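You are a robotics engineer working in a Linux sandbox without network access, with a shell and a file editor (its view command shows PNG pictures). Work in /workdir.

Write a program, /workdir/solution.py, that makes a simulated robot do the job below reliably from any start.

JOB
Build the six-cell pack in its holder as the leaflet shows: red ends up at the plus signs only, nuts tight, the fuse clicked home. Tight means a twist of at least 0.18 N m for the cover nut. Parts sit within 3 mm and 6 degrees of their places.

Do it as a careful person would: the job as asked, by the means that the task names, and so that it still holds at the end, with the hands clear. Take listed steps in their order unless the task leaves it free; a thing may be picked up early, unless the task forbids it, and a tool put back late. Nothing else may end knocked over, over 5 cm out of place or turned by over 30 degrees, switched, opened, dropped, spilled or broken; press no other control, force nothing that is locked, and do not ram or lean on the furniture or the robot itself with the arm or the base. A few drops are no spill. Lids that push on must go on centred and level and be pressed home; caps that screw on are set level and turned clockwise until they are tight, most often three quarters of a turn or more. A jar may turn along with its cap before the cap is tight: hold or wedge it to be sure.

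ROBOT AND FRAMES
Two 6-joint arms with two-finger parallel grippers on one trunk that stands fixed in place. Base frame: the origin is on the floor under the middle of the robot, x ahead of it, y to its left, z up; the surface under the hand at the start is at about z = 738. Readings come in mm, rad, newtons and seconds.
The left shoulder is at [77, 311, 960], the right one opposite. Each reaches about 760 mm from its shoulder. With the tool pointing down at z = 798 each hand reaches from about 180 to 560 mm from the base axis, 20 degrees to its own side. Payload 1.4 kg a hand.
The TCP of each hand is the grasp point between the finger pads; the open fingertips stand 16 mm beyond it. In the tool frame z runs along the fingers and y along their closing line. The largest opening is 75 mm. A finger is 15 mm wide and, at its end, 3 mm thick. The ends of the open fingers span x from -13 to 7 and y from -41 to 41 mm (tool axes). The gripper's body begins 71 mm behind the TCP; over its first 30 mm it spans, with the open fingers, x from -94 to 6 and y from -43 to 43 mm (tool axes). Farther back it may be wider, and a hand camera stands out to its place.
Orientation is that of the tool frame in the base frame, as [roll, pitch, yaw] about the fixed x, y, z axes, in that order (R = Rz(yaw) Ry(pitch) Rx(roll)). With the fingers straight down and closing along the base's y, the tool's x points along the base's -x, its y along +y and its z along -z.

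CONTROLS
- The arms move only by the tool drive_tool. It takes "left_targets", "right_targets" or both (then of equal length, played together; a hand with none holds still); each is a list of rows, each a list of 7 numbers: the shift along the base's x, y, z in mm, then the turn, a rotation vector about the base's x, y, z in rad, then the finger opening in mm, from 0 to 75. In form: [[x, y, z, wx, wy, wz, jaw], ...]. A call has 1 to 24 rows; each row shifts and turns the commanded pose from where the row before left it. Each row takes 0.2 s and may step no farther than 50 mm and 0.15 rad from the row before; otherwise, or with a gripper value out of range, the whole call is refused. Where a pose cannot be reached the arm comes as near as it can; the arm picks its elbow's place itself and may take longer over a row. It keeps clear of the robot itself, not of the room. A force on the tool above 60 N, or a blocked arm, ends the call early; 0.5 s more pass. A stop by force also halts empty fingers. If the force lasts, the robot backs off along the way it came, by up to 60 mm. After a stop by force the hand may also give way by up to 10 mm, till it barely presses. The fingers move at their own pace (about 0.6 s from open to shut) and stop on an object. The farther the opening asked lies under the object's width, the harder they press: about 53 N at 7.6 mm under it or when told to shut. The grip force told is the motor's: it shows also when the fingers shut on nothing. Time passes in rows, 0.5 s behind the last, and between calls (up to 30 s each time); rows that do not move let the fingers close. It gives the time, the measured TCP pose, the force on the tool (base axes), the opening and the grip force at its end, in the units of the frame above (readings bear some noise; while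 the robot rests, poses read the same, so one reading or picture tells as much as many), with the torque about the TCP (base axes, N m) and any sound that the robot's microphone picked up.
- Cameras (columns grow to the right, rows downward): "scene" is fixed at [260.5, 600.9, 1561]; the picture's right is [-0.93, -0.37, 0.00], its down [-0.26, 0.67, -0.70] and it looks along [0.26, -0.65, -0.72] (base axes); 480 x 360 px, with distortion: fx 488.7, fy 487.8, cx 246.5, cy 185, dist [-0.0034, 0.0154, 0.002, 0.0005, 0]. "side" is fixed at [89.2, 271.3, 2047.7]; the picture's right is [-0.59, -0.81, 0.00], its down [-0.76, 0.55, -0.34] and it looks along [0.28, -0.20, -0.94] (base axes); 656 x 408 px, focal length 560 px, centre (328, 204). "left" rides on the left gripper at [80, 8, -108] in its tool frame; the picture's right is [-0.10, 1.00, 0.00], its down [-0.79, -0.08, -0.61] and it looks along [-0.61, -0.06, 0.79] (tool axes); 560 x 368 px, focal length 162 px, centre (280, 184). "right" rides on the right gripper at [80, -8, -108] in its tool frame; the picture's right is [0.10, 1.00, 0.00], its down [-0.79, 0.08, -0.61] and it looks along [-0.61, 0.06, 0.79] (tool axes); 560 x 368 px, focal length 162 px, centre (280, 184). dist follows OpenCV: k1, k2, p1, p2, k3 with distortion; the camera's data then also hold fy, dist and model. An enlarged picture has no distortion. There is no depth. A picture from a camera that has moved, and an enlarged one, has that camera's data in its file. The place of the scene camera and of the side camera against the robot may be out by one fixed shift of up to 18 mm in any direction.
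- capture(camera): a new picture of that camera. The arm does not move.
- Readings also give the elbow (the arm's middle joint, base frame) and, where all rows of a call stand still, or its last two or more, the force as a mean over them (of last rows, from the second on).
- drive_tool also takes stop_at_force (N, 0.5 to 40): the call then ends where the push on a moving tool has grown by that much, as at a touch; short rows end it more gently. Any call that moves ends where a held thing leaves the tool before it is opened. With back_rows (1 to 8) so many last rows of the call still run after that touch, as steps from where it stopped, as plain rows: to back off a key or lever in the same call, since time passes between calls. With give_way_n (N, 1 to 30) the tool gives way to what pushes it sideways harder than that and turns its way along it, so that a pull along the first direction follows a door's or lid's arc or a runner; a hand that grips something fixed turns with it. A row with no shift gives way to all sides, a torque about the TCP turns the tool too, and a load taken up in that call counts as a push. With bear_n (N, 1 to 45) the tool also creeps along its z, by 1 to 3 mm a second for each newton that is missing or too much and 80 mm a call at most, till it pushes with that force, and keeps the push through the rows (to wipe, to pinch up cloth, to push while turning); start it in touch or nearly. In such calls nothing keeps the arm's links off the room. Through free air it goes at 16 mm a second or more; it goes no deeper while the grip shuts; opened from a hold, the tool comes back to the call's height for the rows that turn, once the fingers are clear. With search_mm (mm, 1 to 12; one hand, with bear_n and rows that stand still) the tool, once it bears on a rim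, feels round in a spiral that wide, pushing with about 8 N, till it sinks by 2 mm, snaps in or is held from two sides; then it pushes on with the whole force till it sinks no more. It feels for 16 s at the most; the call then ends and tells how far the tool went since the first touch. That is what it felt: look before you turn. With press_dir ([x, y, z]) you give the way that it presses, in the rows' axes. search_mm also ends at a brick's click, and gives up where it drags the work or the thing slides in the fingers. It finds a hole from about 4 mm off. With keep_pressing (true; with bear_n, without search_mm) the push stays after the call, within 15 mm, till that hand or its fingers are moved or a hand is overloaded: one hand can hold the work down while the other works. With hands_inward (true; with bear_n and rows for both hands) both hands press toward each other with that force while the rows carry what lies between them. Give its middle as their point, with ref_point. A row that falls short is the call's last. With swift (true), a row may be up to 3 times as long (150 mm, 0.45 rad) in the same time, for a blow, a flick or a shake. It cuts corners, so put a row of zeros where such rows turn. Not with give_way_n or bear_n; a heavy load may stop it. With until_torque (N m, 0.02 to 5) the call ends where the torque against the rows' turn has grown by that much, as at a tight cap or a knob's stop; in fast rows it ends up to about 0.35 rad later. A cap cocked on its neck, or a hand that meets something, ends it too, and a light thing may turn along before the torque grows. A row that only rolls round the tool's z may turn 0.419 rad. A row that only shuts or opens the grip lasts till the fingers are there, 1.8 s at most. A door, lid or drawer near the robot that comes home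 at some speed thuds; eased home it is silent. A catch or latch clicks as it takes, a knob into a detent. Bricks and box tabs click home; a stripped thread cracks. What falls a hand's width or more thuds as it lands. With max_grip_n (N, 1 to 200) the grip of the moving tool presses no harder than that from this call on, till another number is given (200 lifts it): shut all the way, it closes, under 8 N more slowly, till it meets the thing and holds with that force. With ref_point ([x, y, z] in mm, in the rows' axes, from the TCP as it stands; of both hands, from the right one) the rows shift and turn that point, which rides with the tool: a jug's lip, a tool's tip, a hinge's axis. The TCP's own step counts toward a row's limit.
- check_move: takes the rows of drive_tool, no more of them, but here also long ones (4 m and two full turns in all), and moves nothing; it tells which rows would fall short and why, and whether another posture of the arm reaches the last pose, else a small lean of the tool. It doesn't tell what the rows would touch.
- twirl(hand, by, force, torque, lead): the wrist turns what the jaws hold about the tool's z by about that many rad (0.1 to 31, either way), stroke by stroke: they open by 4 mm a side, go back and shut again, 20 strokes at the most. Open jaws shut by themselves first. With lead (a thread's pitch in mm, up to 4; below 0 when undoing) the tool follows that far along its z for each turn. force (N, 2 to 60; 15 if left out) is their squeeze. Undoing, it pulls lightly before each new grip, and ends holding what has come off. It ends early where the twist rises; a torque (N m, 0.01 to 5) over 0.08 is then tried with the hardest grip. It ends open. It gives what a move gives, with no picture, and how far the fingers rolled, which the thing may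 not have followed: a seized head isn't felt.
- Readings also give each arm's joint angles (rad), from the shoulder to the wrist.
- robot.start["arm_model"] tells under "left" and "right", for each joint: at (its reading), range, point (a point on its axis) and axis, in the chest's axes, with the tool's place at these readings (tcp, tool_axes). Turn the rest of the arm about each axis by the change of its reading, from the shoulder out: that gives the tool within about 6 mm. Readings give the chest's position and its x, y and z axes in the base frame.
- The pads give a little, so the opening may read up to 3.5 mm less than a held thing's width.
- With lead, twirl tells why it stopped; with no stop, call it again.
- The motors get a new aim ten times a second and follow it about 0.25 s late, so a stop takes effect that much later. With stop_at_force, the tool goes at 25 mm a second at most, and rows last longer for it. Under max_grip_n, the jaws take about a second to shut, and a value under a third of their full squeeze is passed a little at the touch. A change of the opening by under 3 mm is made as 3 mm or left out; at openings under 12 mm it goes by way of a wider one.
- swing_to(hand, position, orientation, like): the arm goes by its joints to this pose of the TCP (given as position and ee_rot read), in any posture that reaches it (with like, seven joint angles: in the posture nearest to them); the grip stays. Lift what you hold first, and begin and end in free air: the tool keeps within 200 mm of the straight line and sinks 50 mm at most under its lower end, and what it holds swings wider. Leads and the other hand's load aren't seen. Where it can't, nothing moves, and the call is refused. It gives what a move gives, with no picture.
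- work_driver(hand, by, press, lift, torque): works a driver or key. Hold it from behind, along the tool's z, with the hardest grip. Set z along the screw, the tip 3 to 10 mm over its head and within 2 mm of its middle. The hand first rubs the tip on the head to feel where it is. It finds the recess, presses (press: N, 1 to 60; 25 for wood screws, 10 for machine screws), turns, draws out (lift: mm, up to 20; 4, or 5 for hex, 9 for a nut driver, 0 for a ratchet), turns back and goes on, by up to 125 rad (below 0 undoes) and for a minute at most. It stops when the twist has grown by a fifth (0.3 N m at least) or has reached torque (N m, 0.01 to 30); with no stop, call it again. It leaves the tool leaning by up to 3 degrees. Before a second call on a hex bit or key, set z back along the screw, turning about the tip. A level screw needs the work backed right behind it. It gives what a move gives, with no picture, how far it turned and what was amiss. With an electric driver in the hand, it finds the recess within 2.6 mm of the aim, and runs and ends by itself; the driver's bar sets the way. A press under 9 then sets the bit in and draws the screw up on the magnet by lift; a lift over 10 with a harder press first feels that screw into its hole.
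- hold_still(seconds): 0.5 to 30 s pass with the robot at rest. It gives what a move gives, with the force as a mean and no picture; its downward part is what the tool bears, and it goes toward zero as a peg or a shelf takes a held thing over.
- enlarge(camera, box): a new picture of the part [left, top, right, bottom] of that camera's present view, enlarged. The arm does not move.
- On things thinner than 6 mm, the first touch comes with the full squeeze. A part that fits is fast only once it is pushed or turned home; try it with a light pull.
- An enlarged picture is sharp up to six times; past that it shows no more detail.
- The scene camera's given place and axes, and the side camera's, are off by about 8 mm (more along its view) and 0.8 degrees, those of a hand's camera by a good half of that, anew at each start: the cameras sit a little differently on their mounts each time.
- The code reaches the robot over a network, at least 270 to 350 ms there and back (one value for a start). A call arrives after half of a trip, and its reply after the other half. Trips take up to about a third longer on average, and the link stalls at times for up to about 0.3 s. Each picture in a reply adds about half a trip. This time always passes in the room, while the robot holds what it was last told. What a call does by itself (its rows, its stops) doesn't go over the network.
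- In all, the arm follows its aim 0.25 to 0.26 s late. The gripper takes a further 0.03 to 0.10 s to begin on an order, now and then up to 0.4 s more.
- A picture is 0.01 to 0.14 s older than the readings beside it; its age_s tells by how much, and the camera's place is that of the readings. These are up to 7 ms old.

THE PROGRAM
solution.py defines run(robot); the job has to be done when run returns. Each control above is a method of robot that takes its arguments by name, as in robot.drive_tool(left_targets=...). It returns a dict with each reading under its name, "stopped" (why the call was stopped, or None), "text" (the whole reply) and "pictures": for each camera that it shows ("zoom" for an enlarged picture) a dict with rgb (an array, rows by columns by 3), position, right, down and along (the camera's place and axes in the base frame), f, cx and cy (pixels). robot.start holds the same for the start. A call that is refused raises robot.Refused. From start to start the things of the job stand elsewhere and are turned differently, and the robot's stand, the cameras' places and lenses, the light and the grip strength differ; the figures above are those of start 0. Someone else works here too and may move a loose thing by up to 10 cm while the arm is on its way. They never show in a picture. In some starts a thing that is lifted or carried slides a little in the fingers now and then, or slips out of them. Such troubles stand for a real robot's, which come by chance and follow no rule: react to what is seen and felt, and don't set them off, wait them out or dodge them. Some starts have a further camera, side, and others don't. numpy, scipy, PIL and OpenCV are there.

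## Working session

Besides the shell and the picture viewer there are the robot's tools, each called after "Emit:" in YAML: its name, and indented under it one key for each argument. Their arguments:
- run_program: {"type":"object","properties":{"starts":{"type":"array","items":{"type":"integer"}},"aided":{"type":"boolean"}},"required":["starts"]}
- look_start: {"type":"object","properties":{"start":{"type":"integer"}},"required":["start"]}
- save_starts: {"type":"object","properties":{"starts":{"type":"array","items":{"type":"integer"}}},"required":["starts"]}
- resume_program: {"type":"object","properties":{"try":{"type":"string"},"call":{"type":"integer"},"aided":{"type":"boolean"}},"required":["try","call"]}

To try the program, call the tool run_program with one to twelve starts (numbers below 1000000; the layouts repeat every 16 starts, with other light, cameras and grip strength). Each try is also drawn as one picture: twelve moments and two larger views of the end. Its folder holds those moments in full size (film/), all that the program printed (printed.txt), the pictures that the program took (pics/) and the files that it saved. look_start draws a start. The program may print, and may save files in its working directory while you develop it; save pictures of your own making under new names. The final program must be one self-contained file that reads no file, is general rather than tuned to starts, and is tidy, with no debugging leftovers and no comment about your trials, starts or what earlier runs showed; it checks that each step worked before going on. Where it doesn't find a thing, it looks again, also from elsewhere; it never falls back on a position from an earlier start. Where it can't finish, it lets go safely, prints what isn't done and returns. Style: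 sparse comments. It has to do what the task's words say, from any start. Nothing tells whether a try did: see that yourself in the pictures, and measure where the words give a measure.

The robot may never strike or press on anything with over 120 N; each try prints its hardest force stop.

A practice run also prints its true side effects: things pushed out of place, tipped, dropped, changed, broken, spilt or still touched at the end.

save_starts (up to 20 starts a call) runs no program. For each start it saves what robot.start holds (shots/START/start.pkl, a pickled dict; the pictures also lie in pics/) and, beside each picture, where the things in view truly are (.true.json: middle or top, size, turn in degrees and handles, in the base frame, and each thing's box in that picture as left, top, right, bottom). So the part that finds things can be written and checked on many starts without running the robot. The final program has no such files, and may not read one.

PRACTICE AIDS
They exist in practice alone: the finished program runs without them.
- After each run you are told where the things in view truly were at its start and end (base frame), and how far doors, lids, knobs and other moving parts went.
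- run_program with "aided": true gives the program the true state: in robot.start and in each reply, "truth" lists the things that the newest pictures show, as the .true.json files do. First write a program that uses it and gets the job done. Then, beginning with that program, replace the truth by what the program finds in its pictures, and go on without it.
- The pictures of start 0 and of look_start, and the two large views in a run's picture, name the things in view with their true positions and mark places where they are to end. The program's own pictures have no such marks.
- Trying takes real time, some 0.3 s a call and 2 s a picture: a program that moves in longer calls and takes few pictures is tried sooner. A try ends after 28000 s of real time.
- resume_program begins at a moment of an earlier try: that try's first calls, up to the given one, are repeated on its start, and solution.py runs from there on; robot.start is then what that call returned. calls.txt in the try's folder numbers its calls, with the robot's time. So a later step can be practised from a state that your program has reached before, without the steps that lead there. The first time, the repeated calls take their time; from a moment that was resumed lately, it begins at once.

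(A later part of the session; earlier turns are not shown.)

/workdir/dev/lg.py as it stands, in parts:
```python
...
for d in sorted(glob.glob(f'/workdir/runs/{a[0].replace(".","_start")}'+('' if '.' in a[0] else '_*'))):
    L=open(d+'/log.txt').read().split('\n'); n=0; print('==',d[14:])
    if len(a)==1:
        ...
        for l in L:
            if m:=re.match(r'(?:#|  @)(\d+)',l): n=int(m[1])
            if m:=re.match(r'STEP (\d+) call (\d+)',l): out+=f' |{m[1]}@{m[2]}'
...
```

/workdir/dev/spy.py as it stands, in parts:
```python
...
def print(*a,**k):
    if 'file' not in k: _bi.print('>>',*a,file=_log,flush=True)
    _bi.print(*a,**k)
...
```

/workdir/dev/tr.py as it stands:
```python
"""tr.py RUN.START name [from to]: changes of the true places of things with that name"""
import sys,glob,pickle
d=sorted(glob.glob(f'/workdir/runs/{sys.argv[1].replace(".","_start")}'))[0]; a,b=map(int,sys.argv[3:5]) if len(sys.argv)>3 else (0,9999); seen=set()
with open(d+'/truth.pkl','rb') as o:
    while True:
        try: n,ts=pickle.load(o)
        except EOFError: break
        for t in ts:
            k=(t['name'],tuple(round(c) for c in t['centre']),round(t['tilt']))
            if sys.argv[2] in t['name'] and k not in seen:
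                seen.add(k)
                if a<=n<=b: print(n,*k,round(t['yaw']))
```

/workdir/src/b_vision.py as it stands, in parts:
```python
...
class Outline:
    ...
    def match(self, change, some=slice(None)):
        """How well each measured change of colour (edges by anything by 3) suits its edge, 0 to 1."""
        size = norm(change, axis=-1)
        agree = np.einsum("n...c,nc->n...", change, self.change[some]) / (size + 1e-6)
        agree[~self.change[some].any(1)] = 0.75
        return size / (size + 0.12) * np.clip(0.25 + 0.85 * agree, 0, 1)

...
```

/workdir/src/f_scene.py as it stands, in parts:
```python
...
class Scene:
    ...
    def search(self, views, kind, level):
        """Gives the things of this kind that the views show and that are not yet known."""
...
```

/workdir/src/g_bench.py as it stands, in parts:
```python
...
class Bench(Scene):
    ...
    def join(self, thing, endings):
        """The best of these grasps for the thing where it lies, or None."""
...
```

Emit:
run_program:
  starts: [1,2,3,4,8,9,10,11,13,14]
  aided: true

```text
start 1: the program ran to its end; ended at 761 s after 482 calls; force stops 0; side effects: none; picture: runs/030_start1/film.png
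truly, at the start (base frame, mm): round cell middle [343.0, 159.0, 780.0], turned -117.0 degrees; round cell middle [495.0, 290.0, 786.0], turned -171.0 degrees; round cell middle [385.0, 183.0, 780.0], turned -81.0 degrees; round cell middle [566.0, 301.0, 786.0], turned -171.0 degrees; round cell middle [683.0, 177.0, 780.0], turned 89.0 degrees; round cell middle [602.0, 307.0, 786.0], turned -171.0 degrees; contact board middle [457.0, -188.0, 749.0], turned 116.0 degrees; pack cover middle [660.0, 14.0, 778.0], turned 104.0 degrees; cover nut middle [482.0, -67.0, 751.0], turned -143.0 degrees; cover nut middle [550.0, -72.0, 751.0], turned 95.0 degrees; plug-in fuse middle [354.0, 63.0, 749.0], turned 25.0 degrees; cell block middle [513.0, 293.0, 758.0], turned 9.0 degrees; cell case middle [561.0, 51.0, 802.0], turned -85.0 degrees; fuse block middle [470.0, 172.0, 754.0], turned -85.0 degrees
truly, at the end (base frame, mm): round cell middle [572.0, 56.0, 793.0], turned -117.0 degrees; round cell middle [570.0, 80.0, 793.0], turned 153.0 degrees; round cell middle [546.0, 78.0, 793.0], turned -119.0 degrees; round cell middle [575.0, 32.0, 793.0], turned 153.0 degrees; round cell middle [550.0, 30.0, 793.0], turned 84.0 degrees; round cell middle [548.0, 53.0, 793.0], turned 155.0 degrees; contact board middle [560.0, 55.0, 832.0], turned -85.0 degrees; pack cover middle [660.0, 14.0, 778.0], turned 104.0 degrees; cover nut middle [482.0, -67.0, 751.0], turned -143.0 degrees; cover nut middle [550.0, -72.0, 751.0], turned 95.0 degrees; plug-in fuse middle [354.0, 63.0, 749.0], turned 25.0 degrees; cell block middle [512.0, 293.0, 758.0], turned 9.0 degrees; fuse block middle [470.0, 172.0, 754.0], turned -85.0 degrees
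cover: no hand can take the cover as it lies
cover: no hand can take the cover as it lies
cover: no hand can take the cover as it lies
cover: no hand can take the cover as it lies
cover: no hand can take the cover as it lies
cover: no hand can take the cover as it lies
Stopping: the cover could not be fitted.
Not done: cover, nut, nut, fuse

start 2: the program ran to its end; ended at 1857 s after 1185 calls; force stops 0; side effects: none; picture: runs/030_start2/film.png
truly, at the start (base frame, mm): round cell middle [329.0, 263.0, 744.0], turned 70.0 degrees; round cell middle [475.0, 244.0, 774.0], turned 169.0 degrees; round cell middle [285.0, 232.0, 768.0], turned -142.0 degrees; round cell middle [546.0, 230.0, 774.0], turned 169.0 degrees; round cell middle [368.0, 343.0, 768.0], turned 79.0 degrees; round cell middle [581.0, 223.0, 774.0], turned 169.0 degrees; contact board middle [383.0, -232.0, 737.0], turned 105.0 degrees; pack cover middle [623.0, -262.0, 767.0], turned -98.0 degrees; cover nut middle [318.0, 36.0, 739.0], turned 7.0 degrees; cover nut middle [467.0, -119.0, 739.0], turned -180.0 degrees; plug-in fuse middle [259.0, 89.0, 738.0], turned 13.0 degrees; cell case middle [506.0, 21.0, 790.0], turned -96.0 degrees; fuse block middle [440.0, 158.0, 742.0], turned -96.0 degrees; cell block middle [493.0, 241.0, 746.0], turned -11.0 degrees
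truly, at the end (base frame, mm): round cell middle [491.0, 2.0, 781.0], turned -18.0 degrees; round cell middle [494.0, 26.0, 781.0], turned -142.0 degrees; round cell middle [497.0, 51.0, 781.0], turned -133.0 degrees; round cell middle [515.0, 0.0, 781.0], turned 129.0 degrees; round cell middle [518.0, 23.0, 781.0], turned 27.0 degrees; round cell middle [521.0, 48.0, 781.0], turned 129.0 degrees; contact board middle [506.0, 25.0, 820.0], turned -96.0 degrees; pack cover middle [506.0, 25.0, 806.0], turned -96.0 degrees; cover nut middle [500.0, -21.0, 833.0], turned -57.0 degrees; cover nut middle [511.0, 70.0, 833.0], turned -157.0 degrees; plug-in fuse middle [506.0, 25.0, 844.0], turned 83.0 degrees; cell block middle [492.0, 241.0, 746.0], turned -11.0 degrees; fuse block middle [440.0, 158.0, 742.0], turned -96.0 degrees
nut: the nut does not go in
The pack is built.

start 3: the program ran to its end; ended at 3455 s after 2646 calls; force stops 0; side effects: none; picture: runs/030_start3/film.png
truly, at the start (base frame, mm): round cell middle [415.0, 414.0, 765.0], turned -156.0 degrees; round cell middle [524.0, 263.0, 771.0], turned -180.0 degrees; round cell middle [367.0, 138.0, 765.0], turned 40.0 degrees; round cell middle [596.0, 264.0, 771.0], turned -180.0 degrees; round cell middle [632.0, 341.0, 765.0], turned -129.0 degrees; round cell middle [632.0, 264.0, 771.0], turned -180.0 degrees; contact board middle [315.0, -6.0, 734.0], turned -129.0 degrees; pack cover middle [457.0, -262.0, 763.0], turned 76.0 degrees; cover nut middle [446.0, -33.0, 736.0], turned 126.0 degrees; cover nut middle [481.0, -87.0, 736.0], turned 141.0 degrees; plug-in fuse middle [512.0, 191.0, 739.0], turned -29.0 degrees; fuse block middle [483.0, 190.0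, 739.0], turned -96.0 degrees; cell block middle [542.0, 264.0, 743.0], turned 0.0 degrees; cell case middle [529.0, 59.0, 787.0], turned -92.0 degrees
truly, at the end (base frame, mm): round cell middle [518.0, 88.0, 778.0], turned -127.0 degrees; round cell middle [517.0, 64.0, 778.0], turned -137.0 degrees; round cell middle [541.0, 63.0, 778.0], turned 38.0 degrees; round cell middle [541.0, 39.0, 778.0], turned 133.0 degrees; round cell middle [516.0, 39.0, 778.0], turned 143.0 degrees; round cell middle [542.0, 88.0, 778.0], turned 134.0 degrees; contact board middle [528.0, 64.0, 817.0], turned -92.0 degrees; pack cover middle [530.0, 64.0, 802.0], turned 89.0 degrees; cover nut middle [528.0, 17.0, 830.0], turned 25.0 degrees; cover nut middle [530.0, 109.0, 830.0], turned 60.0 degrees; plug-in fuse middle [289.0, -6.0, 735.0], turned 29.0 degrees; fuse block middle [481.0, 190.0, 739.0], turned -97.0 degrees; cell block middle [540.0, 264.0, 743.0], turned 0.0 degrees
nut: the nut does not go in
fuse: the fuse does not go in
fuse: the fuse does not go in
fuse: the fuse does not go in
fuse: the fuse does not go in
fuse: the fuse does not go in
fuse: the fuse does not go in
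Stopping: the fuse could not be fitted.
Not done: fuse

start 4: the program ran to its end; ended at 362 s after 202 calls; force stops 0; side effects: none; picture: runs/030_start4/film.png
truly, at the start (base frame, mm): round cell middle [354.0, 223.0, 772.0], turned -7.0 degrees; round cell middle [468.0, 292.0, 778.0], turned -175.0 degrees; round cell middle [325.0, 304.0, 747.0], turned 90.0 degrees; round cell middle [540.0, 299.0, 778.0], turned -175.0 degrees; round cell middle [517.0, 359.0, 772.0], turned 93.0 degrees; round cell middle [576.0, 302.0, 778.0], turned -175.0 degrees; contact board middle [346.0, -27.0, 741.0], turned 73.0 degrees; pack cover middle [630.0, 134.0, 770.0], turned 37.0 degrees; cover nut middle [480.0, -53.0, 743.0], turned -138.0 degrees; cover nut middle [520.0, -144.0, 743.0], turned 17.0 degrees; plug-in fuse middle [330.0, 88.0, 741.0], turned 51.0 degrees; fuse block middle [415.0, 196.0, 746.0], turned -85.0 degrees; cell block middle [486.0, 294.0, 750.0], turned 5.0 degrees; cell case middle [507.0, 75.0, 794.0], turned -85.0 degrees
truly, at the end (base frame, mm): round cell middle [518.0, 81.0, 785.0], turned -14.0 degrees; round cell middle [468.0, 292.0, 778.0], turned -175.0 degrees; round cell middle [325.0, 304.0, 747.0], turned 90.0 degrees; round cell middle [540.0, 299.0, 778.0], turned -175.0 degrees; round cell middle [491.0, 104.0, 785.0], turned -6.0 degrees; round cell middle [576.0, 302.0, 778.0], turned -175.0 degrees; contact board middle [346.0, -27.0, 741.0], turned 73.0 degrees; pack cover middle [630.0, 134.0, 770.0], turned 37.0 degrees; cover nut middle [480.0, -53.0, 743.0], turned -138.0 degrees; cover nut middle [520.0, -144.0, 743.0], turned 17.0 degrees; plug-in fuse middle [330.0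, 88.0, 741.0], turned 51.0 degrees; cell block middle [486.0, 294.0, 750.0], turned 5.0 degrees; fuse block middle [415.0, 196.0, 746.0], turned -85.0 degrees; cell case middle [506.0, 75.0, 794.0], turned -85.0 degrees
red-up cell: no hand can take the red-up cell as it lies
red-up cell: no hand can take the red-up cell as it lies
red-up cell: no hand can take the red-up cell as it lies
red-up cell: no hand can take the red-up cell as it lies
red-up cell: no hand can take the red-up cell as it lies
red-up cell: no hand can take the red-up cell as it lies
Stopping: the red-up cell could not be fitted.
Not done: red-up cell, red-down cell, red-down cell, red-down cell, contact board, cover, nut, nut, fuse

start 8: the program ran to its end; ended at 580 s after 373 calls; force stops 0; side effects: none; picture: runs/030_start8/film.png
truly, at the start (base frame, mm): round cell middle [438.0, 266.0, 777.0], turned -130.0 degrees; round cell middle [561.0, 208.0, 783.0], turned -179.0 degrees; round cell middle [543.0, 297.0, 777.0], turned 48.0 degrees; round cell middle [633.0, 209.0, 783.0], turned -179.0 degrees; round cell middle [443.0, 108.0, 777.0], turned 21.0 degrees; round cell middle [669.0, 210.0, 783.0], turned -179.0 degrees; contact board middle [421.0, -33.0, 746.0], turned 87.0 degrees; pack cover middle [469.0, -314.0, 776.0], turned -115.0 degrees; cover nut middle [628.0, -126.0, 748.0], turned 27.0 degrees; cover nut middle [526.0, -184.0, 748.0], turned 72.0 degrees; plug-in fuse middle [485.0, -30.0, 747.0], turned 28.0 degrees
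truly, at the end (base frame, mm): round cell middle [576.0, 6.0, 790.0], turned -116.0 degrees; round cell middle [600.0, 7.0, 790.0], turned 150.0 degrees; round cell middle [578.0, -43.0, 790.0], turned 19.0 degrees; round cell middle [601.0, -42.0, 790.0], turned 150.0 degrees; round cell middle [601.0, -18.0, 790.0], turned -9.0 degrees; round cell middle [576.0, -18.0, 790.0], turned 151.0 degrees; contact board middle [421.0, -33.0, 746.0], turned 87.0 degrees; pack cover middle [469.0, -314.0, 776.0], turned -115.0 degrees; cover nut middle [628.0, -126.0, 748.0], turned 27.0 degrees; cover nut middle [526.0, -184.0, 748.0], turned 72.0 degrees; plug-in fuse middle [485.0, -30.0, 747.0], turned 28.0 degrees; cell block middle [566.0, 210.0, 755.0], turned 1.0 degrees; fuse block middle [507.0, 105.0, 751.0], turned -89.0 degrees
red-down cell: the red-down cell is not in its place
contact board: no hand can take the contact board as it lies
contact board: no hand can take the contact board as it lies
contact board: no hand can take the contact board as it lies
contact board: no hand can take the contact board as it lies
contact board: no hand can take the contact board as it lies
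contact board: no hand can take the contact board as it lies
Stopping: the contact board could not be fitted.
Not done: contact board, cover, nut, nut, fuse

start 9: the program ran to its end; ended at 2839 s after 1977 calls; force stops 0; side effects: none; picture: runs/030_start9/film.png
truly, at the start (base frame, mm): round cell middle [470.0, 75.0, 773.0], turned 178.0 degrees; round cell middle [541.0, 72.0, 773.0], turned 178.0 degrees; round cell middle [409.0, 112.0, 767.0], turned 104.0 degrees; round cell middle [613.0, 70.0, 773.0], turned 178.0 degrees; round cell middle [550.0, 138.0, 767.0], turned -98.0 degrees; round cell middle [649.0, 68.0, 773.0], turned 178.0 degrees; contact board middle [358.0, -176.0, 736.0], turned 173.0 degrees; pack cover middle [663.0, -62.0, 765.0], turned 131.0 degrees; cover nut middle [584.0, -272.0, 738.0], turned -161.0 degrees; cover nut middle [547.0, -358.0, 738.0], turned 167.0 degrees; plug-in fuse middle [344.0, -59.0, 736.0], turned -110.0 degrees; cell case middle [548.0, -140.0, 789.0], turned -95.0 degrees; fuse block middle [480.0, -4.0, 741.0], turned -95.0 degrees; video antenna middle [568.0, 685.0, 775.0], turned -95.0 degrees
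truly, at the end (base frame, mm): round cell middle [539.0, -109.0, 780.0], turned -140.0 degrees; round cell middle [563.0, -112.0, 780.0], turned 175.0 degrees; round cell middle [561.0, -136.0, 780.0], turned 82.0 degrees; round cell middle [559.0, -161.0, 780.0], turned -171.0 degrees; round cell middle [534.0, -158.0, 780.0], turned -136.0 degrees; round cell middle [536.0, -134.0, 780.0], turned 160.0 degrees; contact board middle [550.0, -135.0, 819.0], turned -95.0 degrees; pack cover middle [550.0, -135.0, 804.0], turned -95.0 degrees; cover nut middle [553.0, -89.0, 832.0], turned 168.0 degrees; cover nut middle [545.0, -181.0, 832.0], turned -174.0 degrees; plug-in fuse middle [667.0, -151.0, 736.0], turned 20.0 degrees; cell case middle [549.0, -140.0, 789.0], turned -95.0 degrees; video antenna middle [568.0, 685.0, 775.0], turned -95.0 degrees
cover: no hand can take the cover as it lies
cover: no hand can take the cover as it lies
nut: the nut is not as it was seen
fuse: the fuse does not go in
fuse: the fuse does not go in
fuse: the fuse does not go in
fuse: the fuse is not in its place
fuse: no hand can take the fuse as it lies
fuse: no hand can take the fuse as it lies
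Stopping: the fuse could not be fitted.
Not done: fuse

start 10: the program ran to its end; ended at 516 s after 328 calls; force stops 0; side effects: none; picture: runs/030_start10/film.png
truly, at the start (base frame, mm): round cell middle [385.0, 91.0, 780.0], turned 112.0 degrees; round cell middle [505.0, 286.0, 786.0], turned 178.0 degrees; round cell middle [319.0, 215.0, 780.0], turned 152.0 degrees; round cell middle [577.0, 284.0, 786.0], turned 178.0 degrees; round cell middle [609.0, 188.0, 780.0], turned -144.0 degrees; round cell middle [613.0, 283.0, 786.0], turned 178.0 degrees; contact board middle [669.0, -171.0, 749.0], turned -114.0 degrees; pack cover middle [656.0, 15.0, 779.0], turned 102.0 degrees; cover nut middle [478.0, -148.0, 751.0], turned 77.0 degrees; cover nut middle [547.0, -250.0, 751.0], turned -80.0 degrees; plug-in fuse middle [445.0, 76.0, 754.0], turned 144.0 degrees; cell block middle [523.0, 286.0, 758.0], turned -2.0 degrees; fuse block middle [440.0, 198.0, 754.0], turned -92.0 degrees
truly, at the end (base frame, mm): round cell middle [529.0, 71.0, 793.0], turned 111.0 degrees; round cell middle [529.0, 96.0, 793.0], turned 133.0 degrees; round cell middle [505.0, 96.0, 793.0], turned 137.0 degrees; round cell middle [528.0, 47.0, 793.0], turned 134.0 degrees; round cell middle [504.0, 47.0, 793.0], turned 144.0 degrees; round cell middle [504.0, 72.0, 793.0], turned 134.0 degrees; contact board middle [669.0, -171.0, 749.0], turned -114.0 degrees; pack cover middle [656.0, 15.0, 779.0], turned 102.0 degrees; cover nut middle [478.0, -148.0, 751.0], turned 77.0 degrees; cover nut middle [547.0, -250.0, 751.0], turned -80.0 degrees; plug-in fuse middle [445.0, 76.0, 754.0], turned 144.0 degrees; fuse block middle [440.0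, 198.0, 754.0], turned -92.0 degrees; cell block middle [518.0, 286.0, 758.0], turned -1.0 degrees
contact board: no hand can take the contact board as it lies
contact board: no hand can take the contact board as it lies
contact board: no hand can take the contact board as it lies
contact board: no hand can take the contact board as it lies
contact board: no hand can take the contact board as it lies
contact board: no hand can take the contact board as it lies
Stopping: the contact board could not be fitted.
Not done: contact board, cover, nut, nut, fuse

start 11: the program ran to its end; ended at 1647 s after 1019 calls; force stops 0; side effects: none; picture: runs/030_start11/film.png
truly, at the start (base frame, mm): round cell middle [300.0, 87.0, 770.0], turned -2.0 degrees; round cell middle [516.0, 109.0, 776.0], turned 180.0 degrees; round cell middle [534.0, 211.0, 770.0], turned 4.0 degrees; round cell middle [588.0, 109.0, 776.0], turned 180.0 degrees; round cell middle [632.0, -38.0, 770.0], turned 175.0 degrees; round cell middle [624.0, 108.0, 776.0], turned 180.0 degrees; contact board middle [362.0, -155.0, 739.0], turned -56.0 degrees; pack cover middle [618.0, -136.0, 768.0], turned -96.0 degrees; cover nut middle [418.0, -256.0, 741.0], turned 55.0 degrees; cover nut middle [455.0, -352.0, 741.0], turned 65.0 degrees; plug-in fuse middle [541.0, 39.0, 739.0], turned 0.0 degrees; cell case middle [509.0, -101.0, 792.0], turned -93.0 degrees; fuse block middle [436.0, 32.0, 744.0], turned -93.0 degrees; video antenna middle [501.0, 724.0, 778.0], turned -93.0 degrees; cell block middle [534.0, 109.0, 748.0], turned 0.0 degrees
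truly, at the end (base frame, mm): round cell middle [522.0, -97.0, 783.0], turned -40.0 degrees; round cell middle [520.0, -121.0, 783.0], turned 146.0 degrees; round cell middle [498.0, -70.0, 783.0], turned 31.0 degrees; round cell middle [523.0, -73.0, 783.0], turned 143.0 degrees; round cell middle [496.0, -119.0, 783.0], turned 143.0 degrees; round cell middle [497.0, -95.0, 783.0], turned 145.0 degrees; contact board middle [510.0, -96.0, 822.0], turned -93.0 degrees; pack cover middle [510.0, -96.0, 807.0], turned 87.0 degrees; cover nut middle [507.0, -142.0, 834.0], turned 55.0 degrees; cover nut middle [512.0, -50.0, 834.0], turned 92.0 degrees; plug-in fuse middle [510.0, -96.0, 845.0], turned 87.0 degrees; video antenna middle [501.0, 724.0, 778.0], turned -93.0 degrees; cell case middle [510.0, -101.0, 792.0], turned -93.0 degrees; cell block middle [532.0, 111.0, 748.0], turned 0.0 degrees
nut: the nut does not go in
The pack is built.

start 13: the program ran to its end; ended at 1774 s after 1139 calls; force stops 0; side effects: none; picture: runs/030_start13/film.png
truly, at the start (base frame, mm): round cell middle [388.0, 366.0, 771.0], turned 166.0 degrees; round cell middle [457.0, 349.0, 771.0], turned 166.0 degrees; round cell middle [331.0, 167.0, 765.0], turned -85.0 degrees; round cell middle [527.0, 331.0, 771.0], turned 166.0 degrees; round cell middle [539.0, 232.0, 765.0], turned 9.0 degrees; round cell middle [562.0, 323.0, 771.0], turned 166.0 degrees; contact board middle [469.0, -233.0, 734.0], turned 30.0 degrees; pack cover middle [631.0, 66.0, 764.0], turned 117.0 degrees; cover nut middle [479.0, -97.0, 736.0], turned 63.0 degrees; cover nut middle [610.0, -145.0, 736.0], turned -160.0 degrees; plug-in fuse middle [451.0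, 86.0, 741.0], turned 50.0 degrees; cell block middle [475.0, 344.0, 743.0], turned -14.0 degrees; cell case middle [515.0, 78.0, 787.0], turned -85.0 degrees; fuse block middle [424.0, 200.0, 739.0], turned -85.0 degrees
truly, at the end (base frame, mm): round cell middle [501.0, 106.0, 778.0], turned -160.0 degrees; round cell middle [503.0, 81.0, 778.0], turned 126.0 degrees; round cell middle [527.0, 84.0, 778.0], turned -79.0 degrees; round cell middle [530.0, 60.0, 778.0], turned 127.0 degrees; round cell middle [505.0, 57.0, 778.0], turned -61.0 degrees; round cell middle [525.0, 109.0, 778.0], turned 129.0 degrees; contact board middle [516.0, 83.0, 817.0], turned -84.0 degrees; pack cover middle [516.0, 83.0, 803.0], turned 95.0 degrees; cover nut middle [520.0, 37.0, 830.0], turned 20.0 degrees; cover nut middle [511.0, 128.0, 830.0], turned -157.0 degrees; plug-in fuse middle [523.0, 83.0, 847.0], turned 97.0 degrees; cell block middle [471.0, 345.0, 743.0], turned -14.0 degrees; fuse block middle [424.0, 200.0, 739.0], turned -85.0 degrees
fuse: no hand can take the fuse as it lies
fuse: no hand can take the fuse as it lies
fuse: no hand can take the fuse as it lies
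fuse: the fingers missed the fuse
fuse: the fuse does not go in
fuse: the fuse is not in its place
Stopping: the fuse could not be fitted.
Not done: fuse

start 14: the program ran to its end; ended at 830 s after 540 calls; force stops 0; side effects: none; picture: runs/030_start14/film.png
truly, at the start (base frame, mm): round cell middle [331.0, 293.0, 778.0], turned 117.0 degrees; round cell middle [538.0, 255.0, 784.0], turned -175.0 degrees; round cell middle [381.0, 253.0, 778.0], turned -29.0 degrees; round cell middle [609.0, 261.0, 784.0], turned -175.0 degrees; round cell middle [536.0, 322.0, 778.0], turned -127.0 degrees; round cell middle [645.0, 264.0, 784.0], turned -175.0 degrees; contact board middle [355.0, 135.0, 747.0], turned -143.0 degrees; pack cover middle [670.0, 145.0, 776.0], turned -68.0 degrees; cover nut middle [471.0, -22.0, 749.0], turned 40.0 degrees; cover nut middle [587.0, -203.0, 749.0], turned -144.0 degrees; plug-in fuse middle [387.0, 179.0, 756.0], turned 91.0 degrees; fuse block middle [479.0, 157.0, 752.0], turned -86.0 degrees; cell block middle [556.0, 257.0, 756.0], turned 5.0 degrees; cell case middle [569.0, 34.0, 800.0], turned -86.0 degrees
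truly, at the end (base frame, mm): round cell middle [558.0, 13.0, 791.0], turned 92.0 degrees; round cell middle [578.0, 64.0, 791.0], turned 154.0 degrees; round cell middle [554.0, 62.0, 791.0], turned -36.0 degrees; round cell middle [582.0, 15.0, 791.0], turned 155.0 degrees; round cell middle [580.0, 40.0, 791.0], turned -149.0 degrees; round cell middle [556.0, 38.0, 791.0], turned 154.0 degrees; contact board middle [568.0, 38.0, 830.0], turned -86.0 degrees; pack cover middle [670.0, 145.0, 776.0], turned -68.0 degrees; cover nut middle [471.0, -22.0, 749.0], turned 40.0 degrees; cover nut middle [587.0, -203.0, 749.0], turned -144.0 degrees; plug-in fuse middle [399.0, 185.0, 748.0], turned 99.0 degrees; cell block middle [553.0, 257.0, 756.0], turned 5.0 degrees; fuse block middle [479.0, 157.0, 752.0], turned -86.0 degrees
contact board: the contact board is not in its place
contact board: no contact board is to be seen
contact board: no contact board is to be seen
contact board: no contact board is to be seen
contact board: no contact board is to be seen
contact board: no contact board is to be seen
Stopping: the contact board could not be fitted.
Not done: contact board, cover, nut, nut, fuse
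```

```bash
cd /workdir; python dev/lg.py 030 | grep -v ">>\|^ via-" | tr -d '\n' | sed 's/== /\n/g' | cut -c1-420
```

```text
030_start1 |0@42 l2.1 |1@105 r1.8 |2@158 l1.9 |3@194 l1.2 |4@249 l1.2 |5@283 l1.2 |6@316 via r1.5 l1.5 |7@379 via- via- calls 482 real 727.5 cpu 87.56
030_start10 |0@42 l2.1 |1@73 r2.0 |2@102 l2.0 |3@136 l1.2 |4@165 l1.2 |5@203 l1.2 |6@230 via- via- calls 328 real 493.12 cpu 64.83
030_start11 |0@43 r2.1 |1@70 l1.7 |2@102 l1.6 |3@131 l1.3 |4@164 l1.3 |5@191 l1.3 |6@228 r1.5 |7@268 via r0.9 r2.0 |8@350 r1.7 |9@488 r1.6 r1.6 |10@916 via l2.0 r2.0   NOTE 1013 heard: snap calls 1019 real 2266.43 cpu 119.29
030_start13 |0@42 l2.1 |1@71 l1.9 |2@101 l2.0 |3@134 l1.3 |4@163 l1.3 |5@194 l1.3 |6@221 via r1.5 l1.5 |7@294 l0.8 |8@348 l1.8 |9@508 r1.5 |10@662 via- via- via r0.6 via l1.5 l2.0 l2.0 calls 1139 real 2337.14 cpu 144.42
030_start14 |0@42 l2.1 |1@73 r1.9 |2@107 l1.9 |3@142 l1.3 |4@169 l1.2 |5@198 l1.3 |6@225 via r1.4 l1.4 calls 540 real 730.54 cpu 65.16
030_start2 |0@42 l2.1 |1@75 r2.0 |2@109 via- l0.5 |3@141 l1.2 |4@175 l1.2 |5@209 l1.2 |6@240 r1.5 |7@293 via r1.9 r1.9 |8@378 r1.8 |9@515 r1.7 r1.7 |10@1101 l2.0   NOTE 1178 heard: snap calls 1185 real 2555.91 cpu 131.59
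030_start3 |0@42 l2.1 |1@76 l1.9 |2@106 l2.0 |3@136 l1.3 |4@188 l1.2 |5@219 l1.2 |6@254 l1.5 |7@292 r1.3 |8@342 l1.7 |9@488 l1.7 l1.7 |10@900 via l0.9 l2.0 l2.0 l2.0 l2.0 l2.0 l1.7 calls 2646 real 6202.11 cpu 252.73
030_start4 |0@42 l2.1 |1@73 l2.1 |2@105 via- via- calls 202 real 361.36 cpu 64.06
030_start8 |0@43 r2.0 |1@75 l1.8 |2@106 l1.8 |3@140 l1.2 |4@176 l1.2 |5@236 l1.2 |6@270 via- via- calls 373 real 534.43 cpu 51.4
030_start9 |0@42 r2.1 |1@77 r2.0 |2@106 l1.9 |3@137 r1.2 |4@173 r1.2 |5@205 l1.2 |6@237 r1.5 |7@281 via- via- via l0.7 r2.0 |8@397 r1.8 |9@540 r1.7 r1.8 |10@877 r1.5 r2.0 r2.0 r2.0 calls 1977 real 4520.74 cpu 207.92
```

```bash
cd /workdir; cat > dev/g.py <<'E'
"""g.py RUN.START from to : gauge trace, one short item per step"""
import sys,glob,re
d=glob.glob(f'/workdir/runs/{sys.argv[1].replace(".","_start")}')[0]; a,b=map(int,sys.argv[2:4]); n=0; out=''; ex=''
for l in open(d+'/log.txt'):
    if m:=re.match(r'(?:#|  @)(\d+)',l): n=int(m[1])
    if not a<=n<=b: continue
    if l.startswith(('PICK','>>')): out+='\n'+l
    if m:=re.match(r'#\d+ (.) (cross<watchers|insert|wiggle).*? (\[.*\] y\S+ t\S+)',l): out+=f'{m[2]} {m[3] if "cross" in m[2] else ""}\n' if m[2]!='wiggle' else 'W'
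    if m:=re.search(r'miss\[(.*?)\] F\[(.*?)\]',l): ex='m'+','.join(f'{float(x):.0f}' for x in m[1].split())+' F'+m[2].split()[2]+(' L'+re.search(r"load': -(\S+)}",l)[1] if "load'" in l else '')
    if m:=re.search(r'read<\S+ \S+ s(\S+) n(\d+)',l): ex+=f' {m[1][1:]}/{m[2]}'
    if m:=re.match(r'   GAUGE \[(.*?)\] \[(.*?)\]',l): out+=f'{n} '+' '.join(m[1].split())+' ('+' '.join(f'{float(x):.0f}' for x in m[2].split())+f') {ex}\n'; ex=''
print(out.replace('-0,','0,').replace('-0 ','0 ').replace('-0)','0)'))
E
python dev/g.py 030.11 488 580; python dev/tr.py 030.11 "cover nut" 505 545 | tr '\n' ';'
```

```text
PICK nut right ease 1.65 w18 from [ 452.6 -352.   755.5] y0 t25 to [510.1 -54.6 854.1] y57 t25
cross<watchers [384.4  69.6 934. ] y-105 t45
508 -1.6 2.4 109.6 (0 0 0) m0,1,-5 F-1 .83/19 .88/21 .94/51
511 -1.9 -1.5 98.3 (0 0 0) m0,0,-1 F0 .63/19 .83/25 .87/47
514 -1.7 -1.7 96.7 (0 0 0) m-2,2,-1 F1 .62/16 .78/18 .90/47
517 -0.2 1.2 95.2 (0 0 0) m-1,1,-1 F0 .65/15 .70/14 .90/47
520 0.8 0.4 95.1 (0 0 0) m-1,1,-1 F0 .62/13 .83/19 .94/51
523 -0.1 1.5 95.1 (0 0 0) m1,1,0 F2 L0.4 .75/18 .83/20 .90/47
526 -0. 1.2 95. (0 0 0) m2,0,0 F0 L0.8 .52/13 .86/19 .88/46
529 -0.1 0.8 94.9 (0 0 0) m2,1,0 F1 L1.2 .19/6 .70/14 .94/50
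W532 0.4 0.3 95. (0 0 0) m2,0,0 F2 L1.2 .70/16 .73/16 .94/51
W535 -0.2 0.7 94.9 (0 0 0) m2,1,0 F1 L1.2 .41/11 .81/17 .83/43
insert 
541 2.9 -3.2 96.2 (-1 -1 0) m-1,-2,-7 F0 .56/14 .73/19 .87/48
544 0.2 -0.1 97.1 (0 0 0) m0,1,2 F0 .41/11 .73/16 .86/44
547 -1.5 3.4 95.3 (1 0 0) m3,1,8 F1 .62/18 .79/23 .88/46
550 -0.7 0.6 95. (0 0 0) m3,3,8 F0 .42/11 .74/14 .82/41
553 -0.7 0.5 95. (0 0 0) m4,4,8 F2 L0.4 .67/14 .76/13 .88/46
556 -0.1 -0.7 95.1 (0 0 0) m3,3,8 F1 L0.8 .50/11 .56/14 .90/47
559 -0.2 -0.7 95. (0 0 0) m2,4,8 F1 L1.2 .34/10 .74/17 .88/45
W562 -0.3 -0.2 95.1 (0 0 0) m3,3,9 F2 L1.2 .62/15 .65/17 .89/49
W565 -0.7 0.3 95. (0 0 0) m3,4,9 F2 L1.2 .62/13 .65/13 .88/44
insert 
571 2.4 -2.9 104. (-1 -1 0) m0,2,1 F-1 .85/22 .92/23 .93/51
574 0.4 -1. 99.7 (0 0 0) m-1,-1,1 F0 .68/17 .88/21 .85/44
577 -0.8 0.5 98.7 (0 0 0) m-1,0,3 F1 .64/14 .83/15 .85/45
580 0.6 1.9 97.9 (0 1 0) m0,1,4 F0 .37/11 .81/17 .86/44

509 cover nut (510, -51, 849) 1 124;510 cover nut (509, -51, 848) 1 124;512 cover nut (509, -52, 847) 1 124;515 cover nut (511, -54, 845) 0 124;518 cover nut (511, -55, 845) 1 124;521 cover nut (512, -54, 845) 0 124;527 cover nut (511, -54, 845) 1 124;536 cover nut (507, -56, 846) 2 124;542 cover nut (510, -54, 847) 1 124;545 cover nut (514, -52, 845) 0 124;
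```

```bash
cd /workdir/dev; python lg.py 030.11 489 504 | grep "@" ; python see.py 030.11 3 1 522 522p 523
```

```text
 @491 sight NUT s0.83 n67 [454.9 -353.6 736.4] [0.1 0.1 90] moved[-2.6 -1.5 -1.3]
 @495 sight NUT s0.83 n63 [455 -352.8 736.1] [0.1 0.2 90] moved[0.1 0.8 -0.3]
 @500 sight_held NUT s0.96 n52 [455.2 -351.8 769.1] [0.5 0.3 89.4] moved[0.6 -0.1 -0.8]
 @500 sight_held NUT s0.98 n53 [455.6 -351.8 768.9] [0 0.2 89.4] moved[-3.5 -0 -1.9]
 @504 sight_held NUT s0.91 n48 [514.8 -47 855.3] [-0.2 0.2 147.2] moved[-0 -0.1 0.1]
 @504 sight_held NUT s0.93 n50 [514.6 -47.2 855.4] [-0 0.2 147.2] moved[-2.7 -4.3 -1.1]
```

View /workdir/out/a.png

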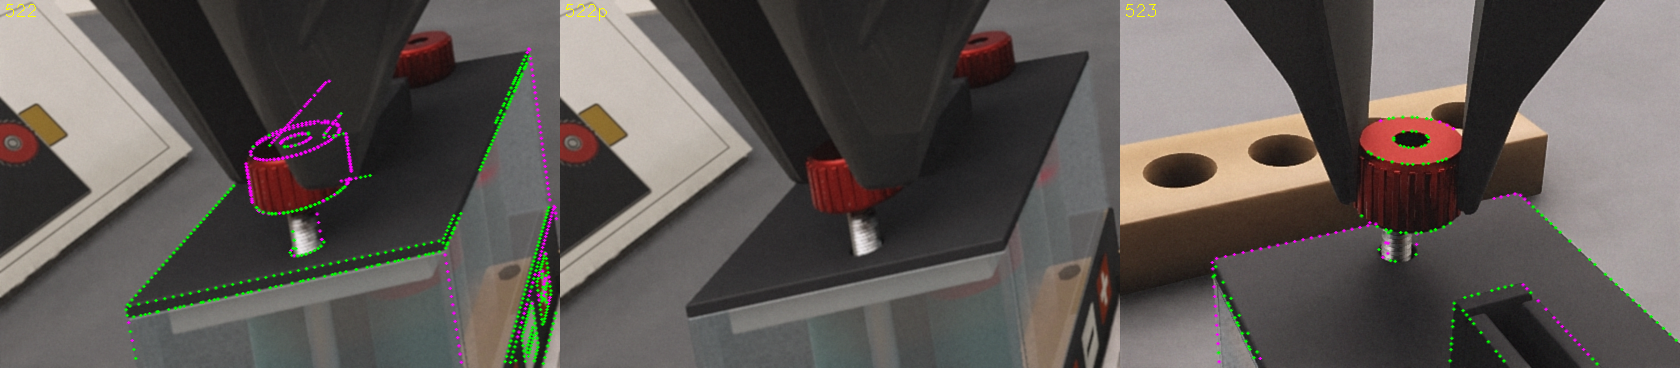

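```bash
cd /workdir/dev; python g.py 030.3 915 1000; python g.py 030.9 877 935; grep "anchor<read COVER" ../runs/030_start3/log.txt | awk '{n=substr($1,2)+0; if(n>945&&n<954)print}' | cut -c1-140
```

```text
PICK fuse left ease 1.97 w29 from [383.5 108.7 750.4] y-120 t-10 to [519.6  70.9 855.8] y0 t80
cross<watchers [515.1 -89.6 935.6] y25 t45
937 6.5 -2.6 125.2 (1 0 -2) m6,-1,9 F0 .72/63 .64/85
940 -1.2 0.2 122.8 (-1 0 0) m0,1,-2 F-2 .78/63 .68/95
943 -2.2 2.5 117.1 (0 0 0) m2,2,0 F3 .67/47 .65/93
946 -3.3 -0.2 109.1 (0 0 0) m0,3,-2 F1 .83/52 .64/79
949 -2.1 0.2 109. (0 0 0) m0,4,-1 F0 .82/58 .66/77
952 -1.3 -0.4 107.1 (-2 0 1) m0,5,-3 F3 L1.2 .67/30 .66/74
955 -1.2 -0.7 107. (0 0 1) m0,5,-2 F2 L1.2 .71/30 .67/76
958 -0.7 -1.3 106.7 (-1 0 0) m0,5,-2 F1 L2.4 .61/28 .71/81
961 -0.7 -1.6 106.5 (-1 1 -1) m-2,6,-3 F5 L3.6 .52/27 .69/77
W964 -0.7 -1.3 106.1 (1 0 -1) m-2,6,-3 F2 L3.6 .53/25 .59/33 .72/78
W967 -0.3 -0.2 105.8 (1 0 0) m-1,5,-3 F4 L3.6 .74/43 .68/71
insert 
973 0.2 2.7 112.7 (5 0 -2) m0,3,-3 F-2 .67/44 .70/97
976 2.4 1.7 111.1 (0 0 -1) m1,-1,2 F-1 .66/53 .72/99
979 1.5 2.2 113.1 (0 -1 0) m2,-2,6 F-1 .76/59 .67/92
982 -1.8 0.8 110.6 (0 0 -1) m2,-2,6 F1 .73/48 .64/89
985 -1.2 0.4 108.3 (0 0 1) m2,-1,6 F0 .86/48 .78/89
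988 -0.2 0.4 108.1 (-1 0 0) m1,-1,6 F1 .76/39 .67/78
991 -0.2 -0. 107.3 (-1 0 1) m1,-1,5 F4 L1.2 .72/38 .73/82
994 -0.3 -0.3 107.2 (-1 0 1) m1,-1,6 F4 L1.2 .57/26 .67/74
997 -0.1 -0.6 106.7 (-1 0 0) m0,-2,5 F4 L2.4 .54/26 .73/81
1000 -0.2 -0. 106.4 (0 0 0) m-1,-2,6 F4 L2.4 .55/26 .71/77


PICK fuse right ease 1.49 w29 from [326.4 -64.8 751.6] y159 t-16 to [ 524.5 -149.5  862.7] y-6 t75
cross<watchers [585.3  -4.9 936. ] y-45 t45
898 -6.3 4.7 127.8 (4 0 1) m4,-1,4 F-1 .83/70 .78/113
901 -0.1 -1.8 121. (-3 0 0) m-2,-1,-5 F-2 .82/61 .87/124
904 -1.4 2.1 118.9 (3 1 0) m0,0,-1 F1 .41/36 .79/71 .76/112
907 -0.2 -2.1 108. (0 0 0) m-2,-1,-4 F0 .97/60 .86/108
910 -2.2 0.1 111.3 (-1 0 0) m-1,-1,-1 F2 .72/71 .86/125
913 -2.6 0.9 109.9 (0 0 0) m0,1,1 F-1 .63/59 .84/120
916 -2.1 0.1 109.3 (-1 0 0) m1,0,1 F4 .68/58 .86/119
919 -1. -0.4 107.8 (0 0 0) m0,0,0 F3 .71/55 .80/99
922 -2.4 -0.1 108.1 (0 0 0) m0,0,1 F1 .71/55 .80/98
925 -2.2 -1.7 106.6 (-2 0 0) m0,1,-1 F1 L1.2 .61/45 .80/97
928 -2.2 -1.8 106.6 (0 0 0) m-2,2,-1 F4 L1.2 .56/41 .86/101
931 -2.1 -1.7 106.4 (0 0 0) m-3,3,-1 F2 L2.4 .55/41 .84/101
934 -1.7 -1.5 106. (0 0 0) m-4,3,-2 F5 L3.6 .54/39 .86/95
W
  @946 anchor<read COVER s0.81 n102 [531.4  72.8 770. ] [-0.  -0.3 90.2] moved[-0.6 -1.5  0.1] 0.0s
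  @948 anchor<read COVER s0.94 n211 [533.2  69.7 771.4] [ 0.1  0.3 90. ] moved[0. 0. 0.] 0.0s
  @949 anchor<read COVER s0.78 n94 [531.3  72.5 769.9] [-0.  -0.3 90.2] moved[-0.1 -0.3 -0.2] 0.0s
  @951 anchor<read COVER s0.96 n196 [533.2  69.6 771.3] [ 0.1  0.3 89.8] moved[-0.  -0.1 -0.1] 0.0s
  @952 anchor<read COVER s0.78 n95 [531.3  72.1 769.7] [ 0.1 -0.2 90. ] moved[-0.  -0.4 -0.1] 0.0s
```

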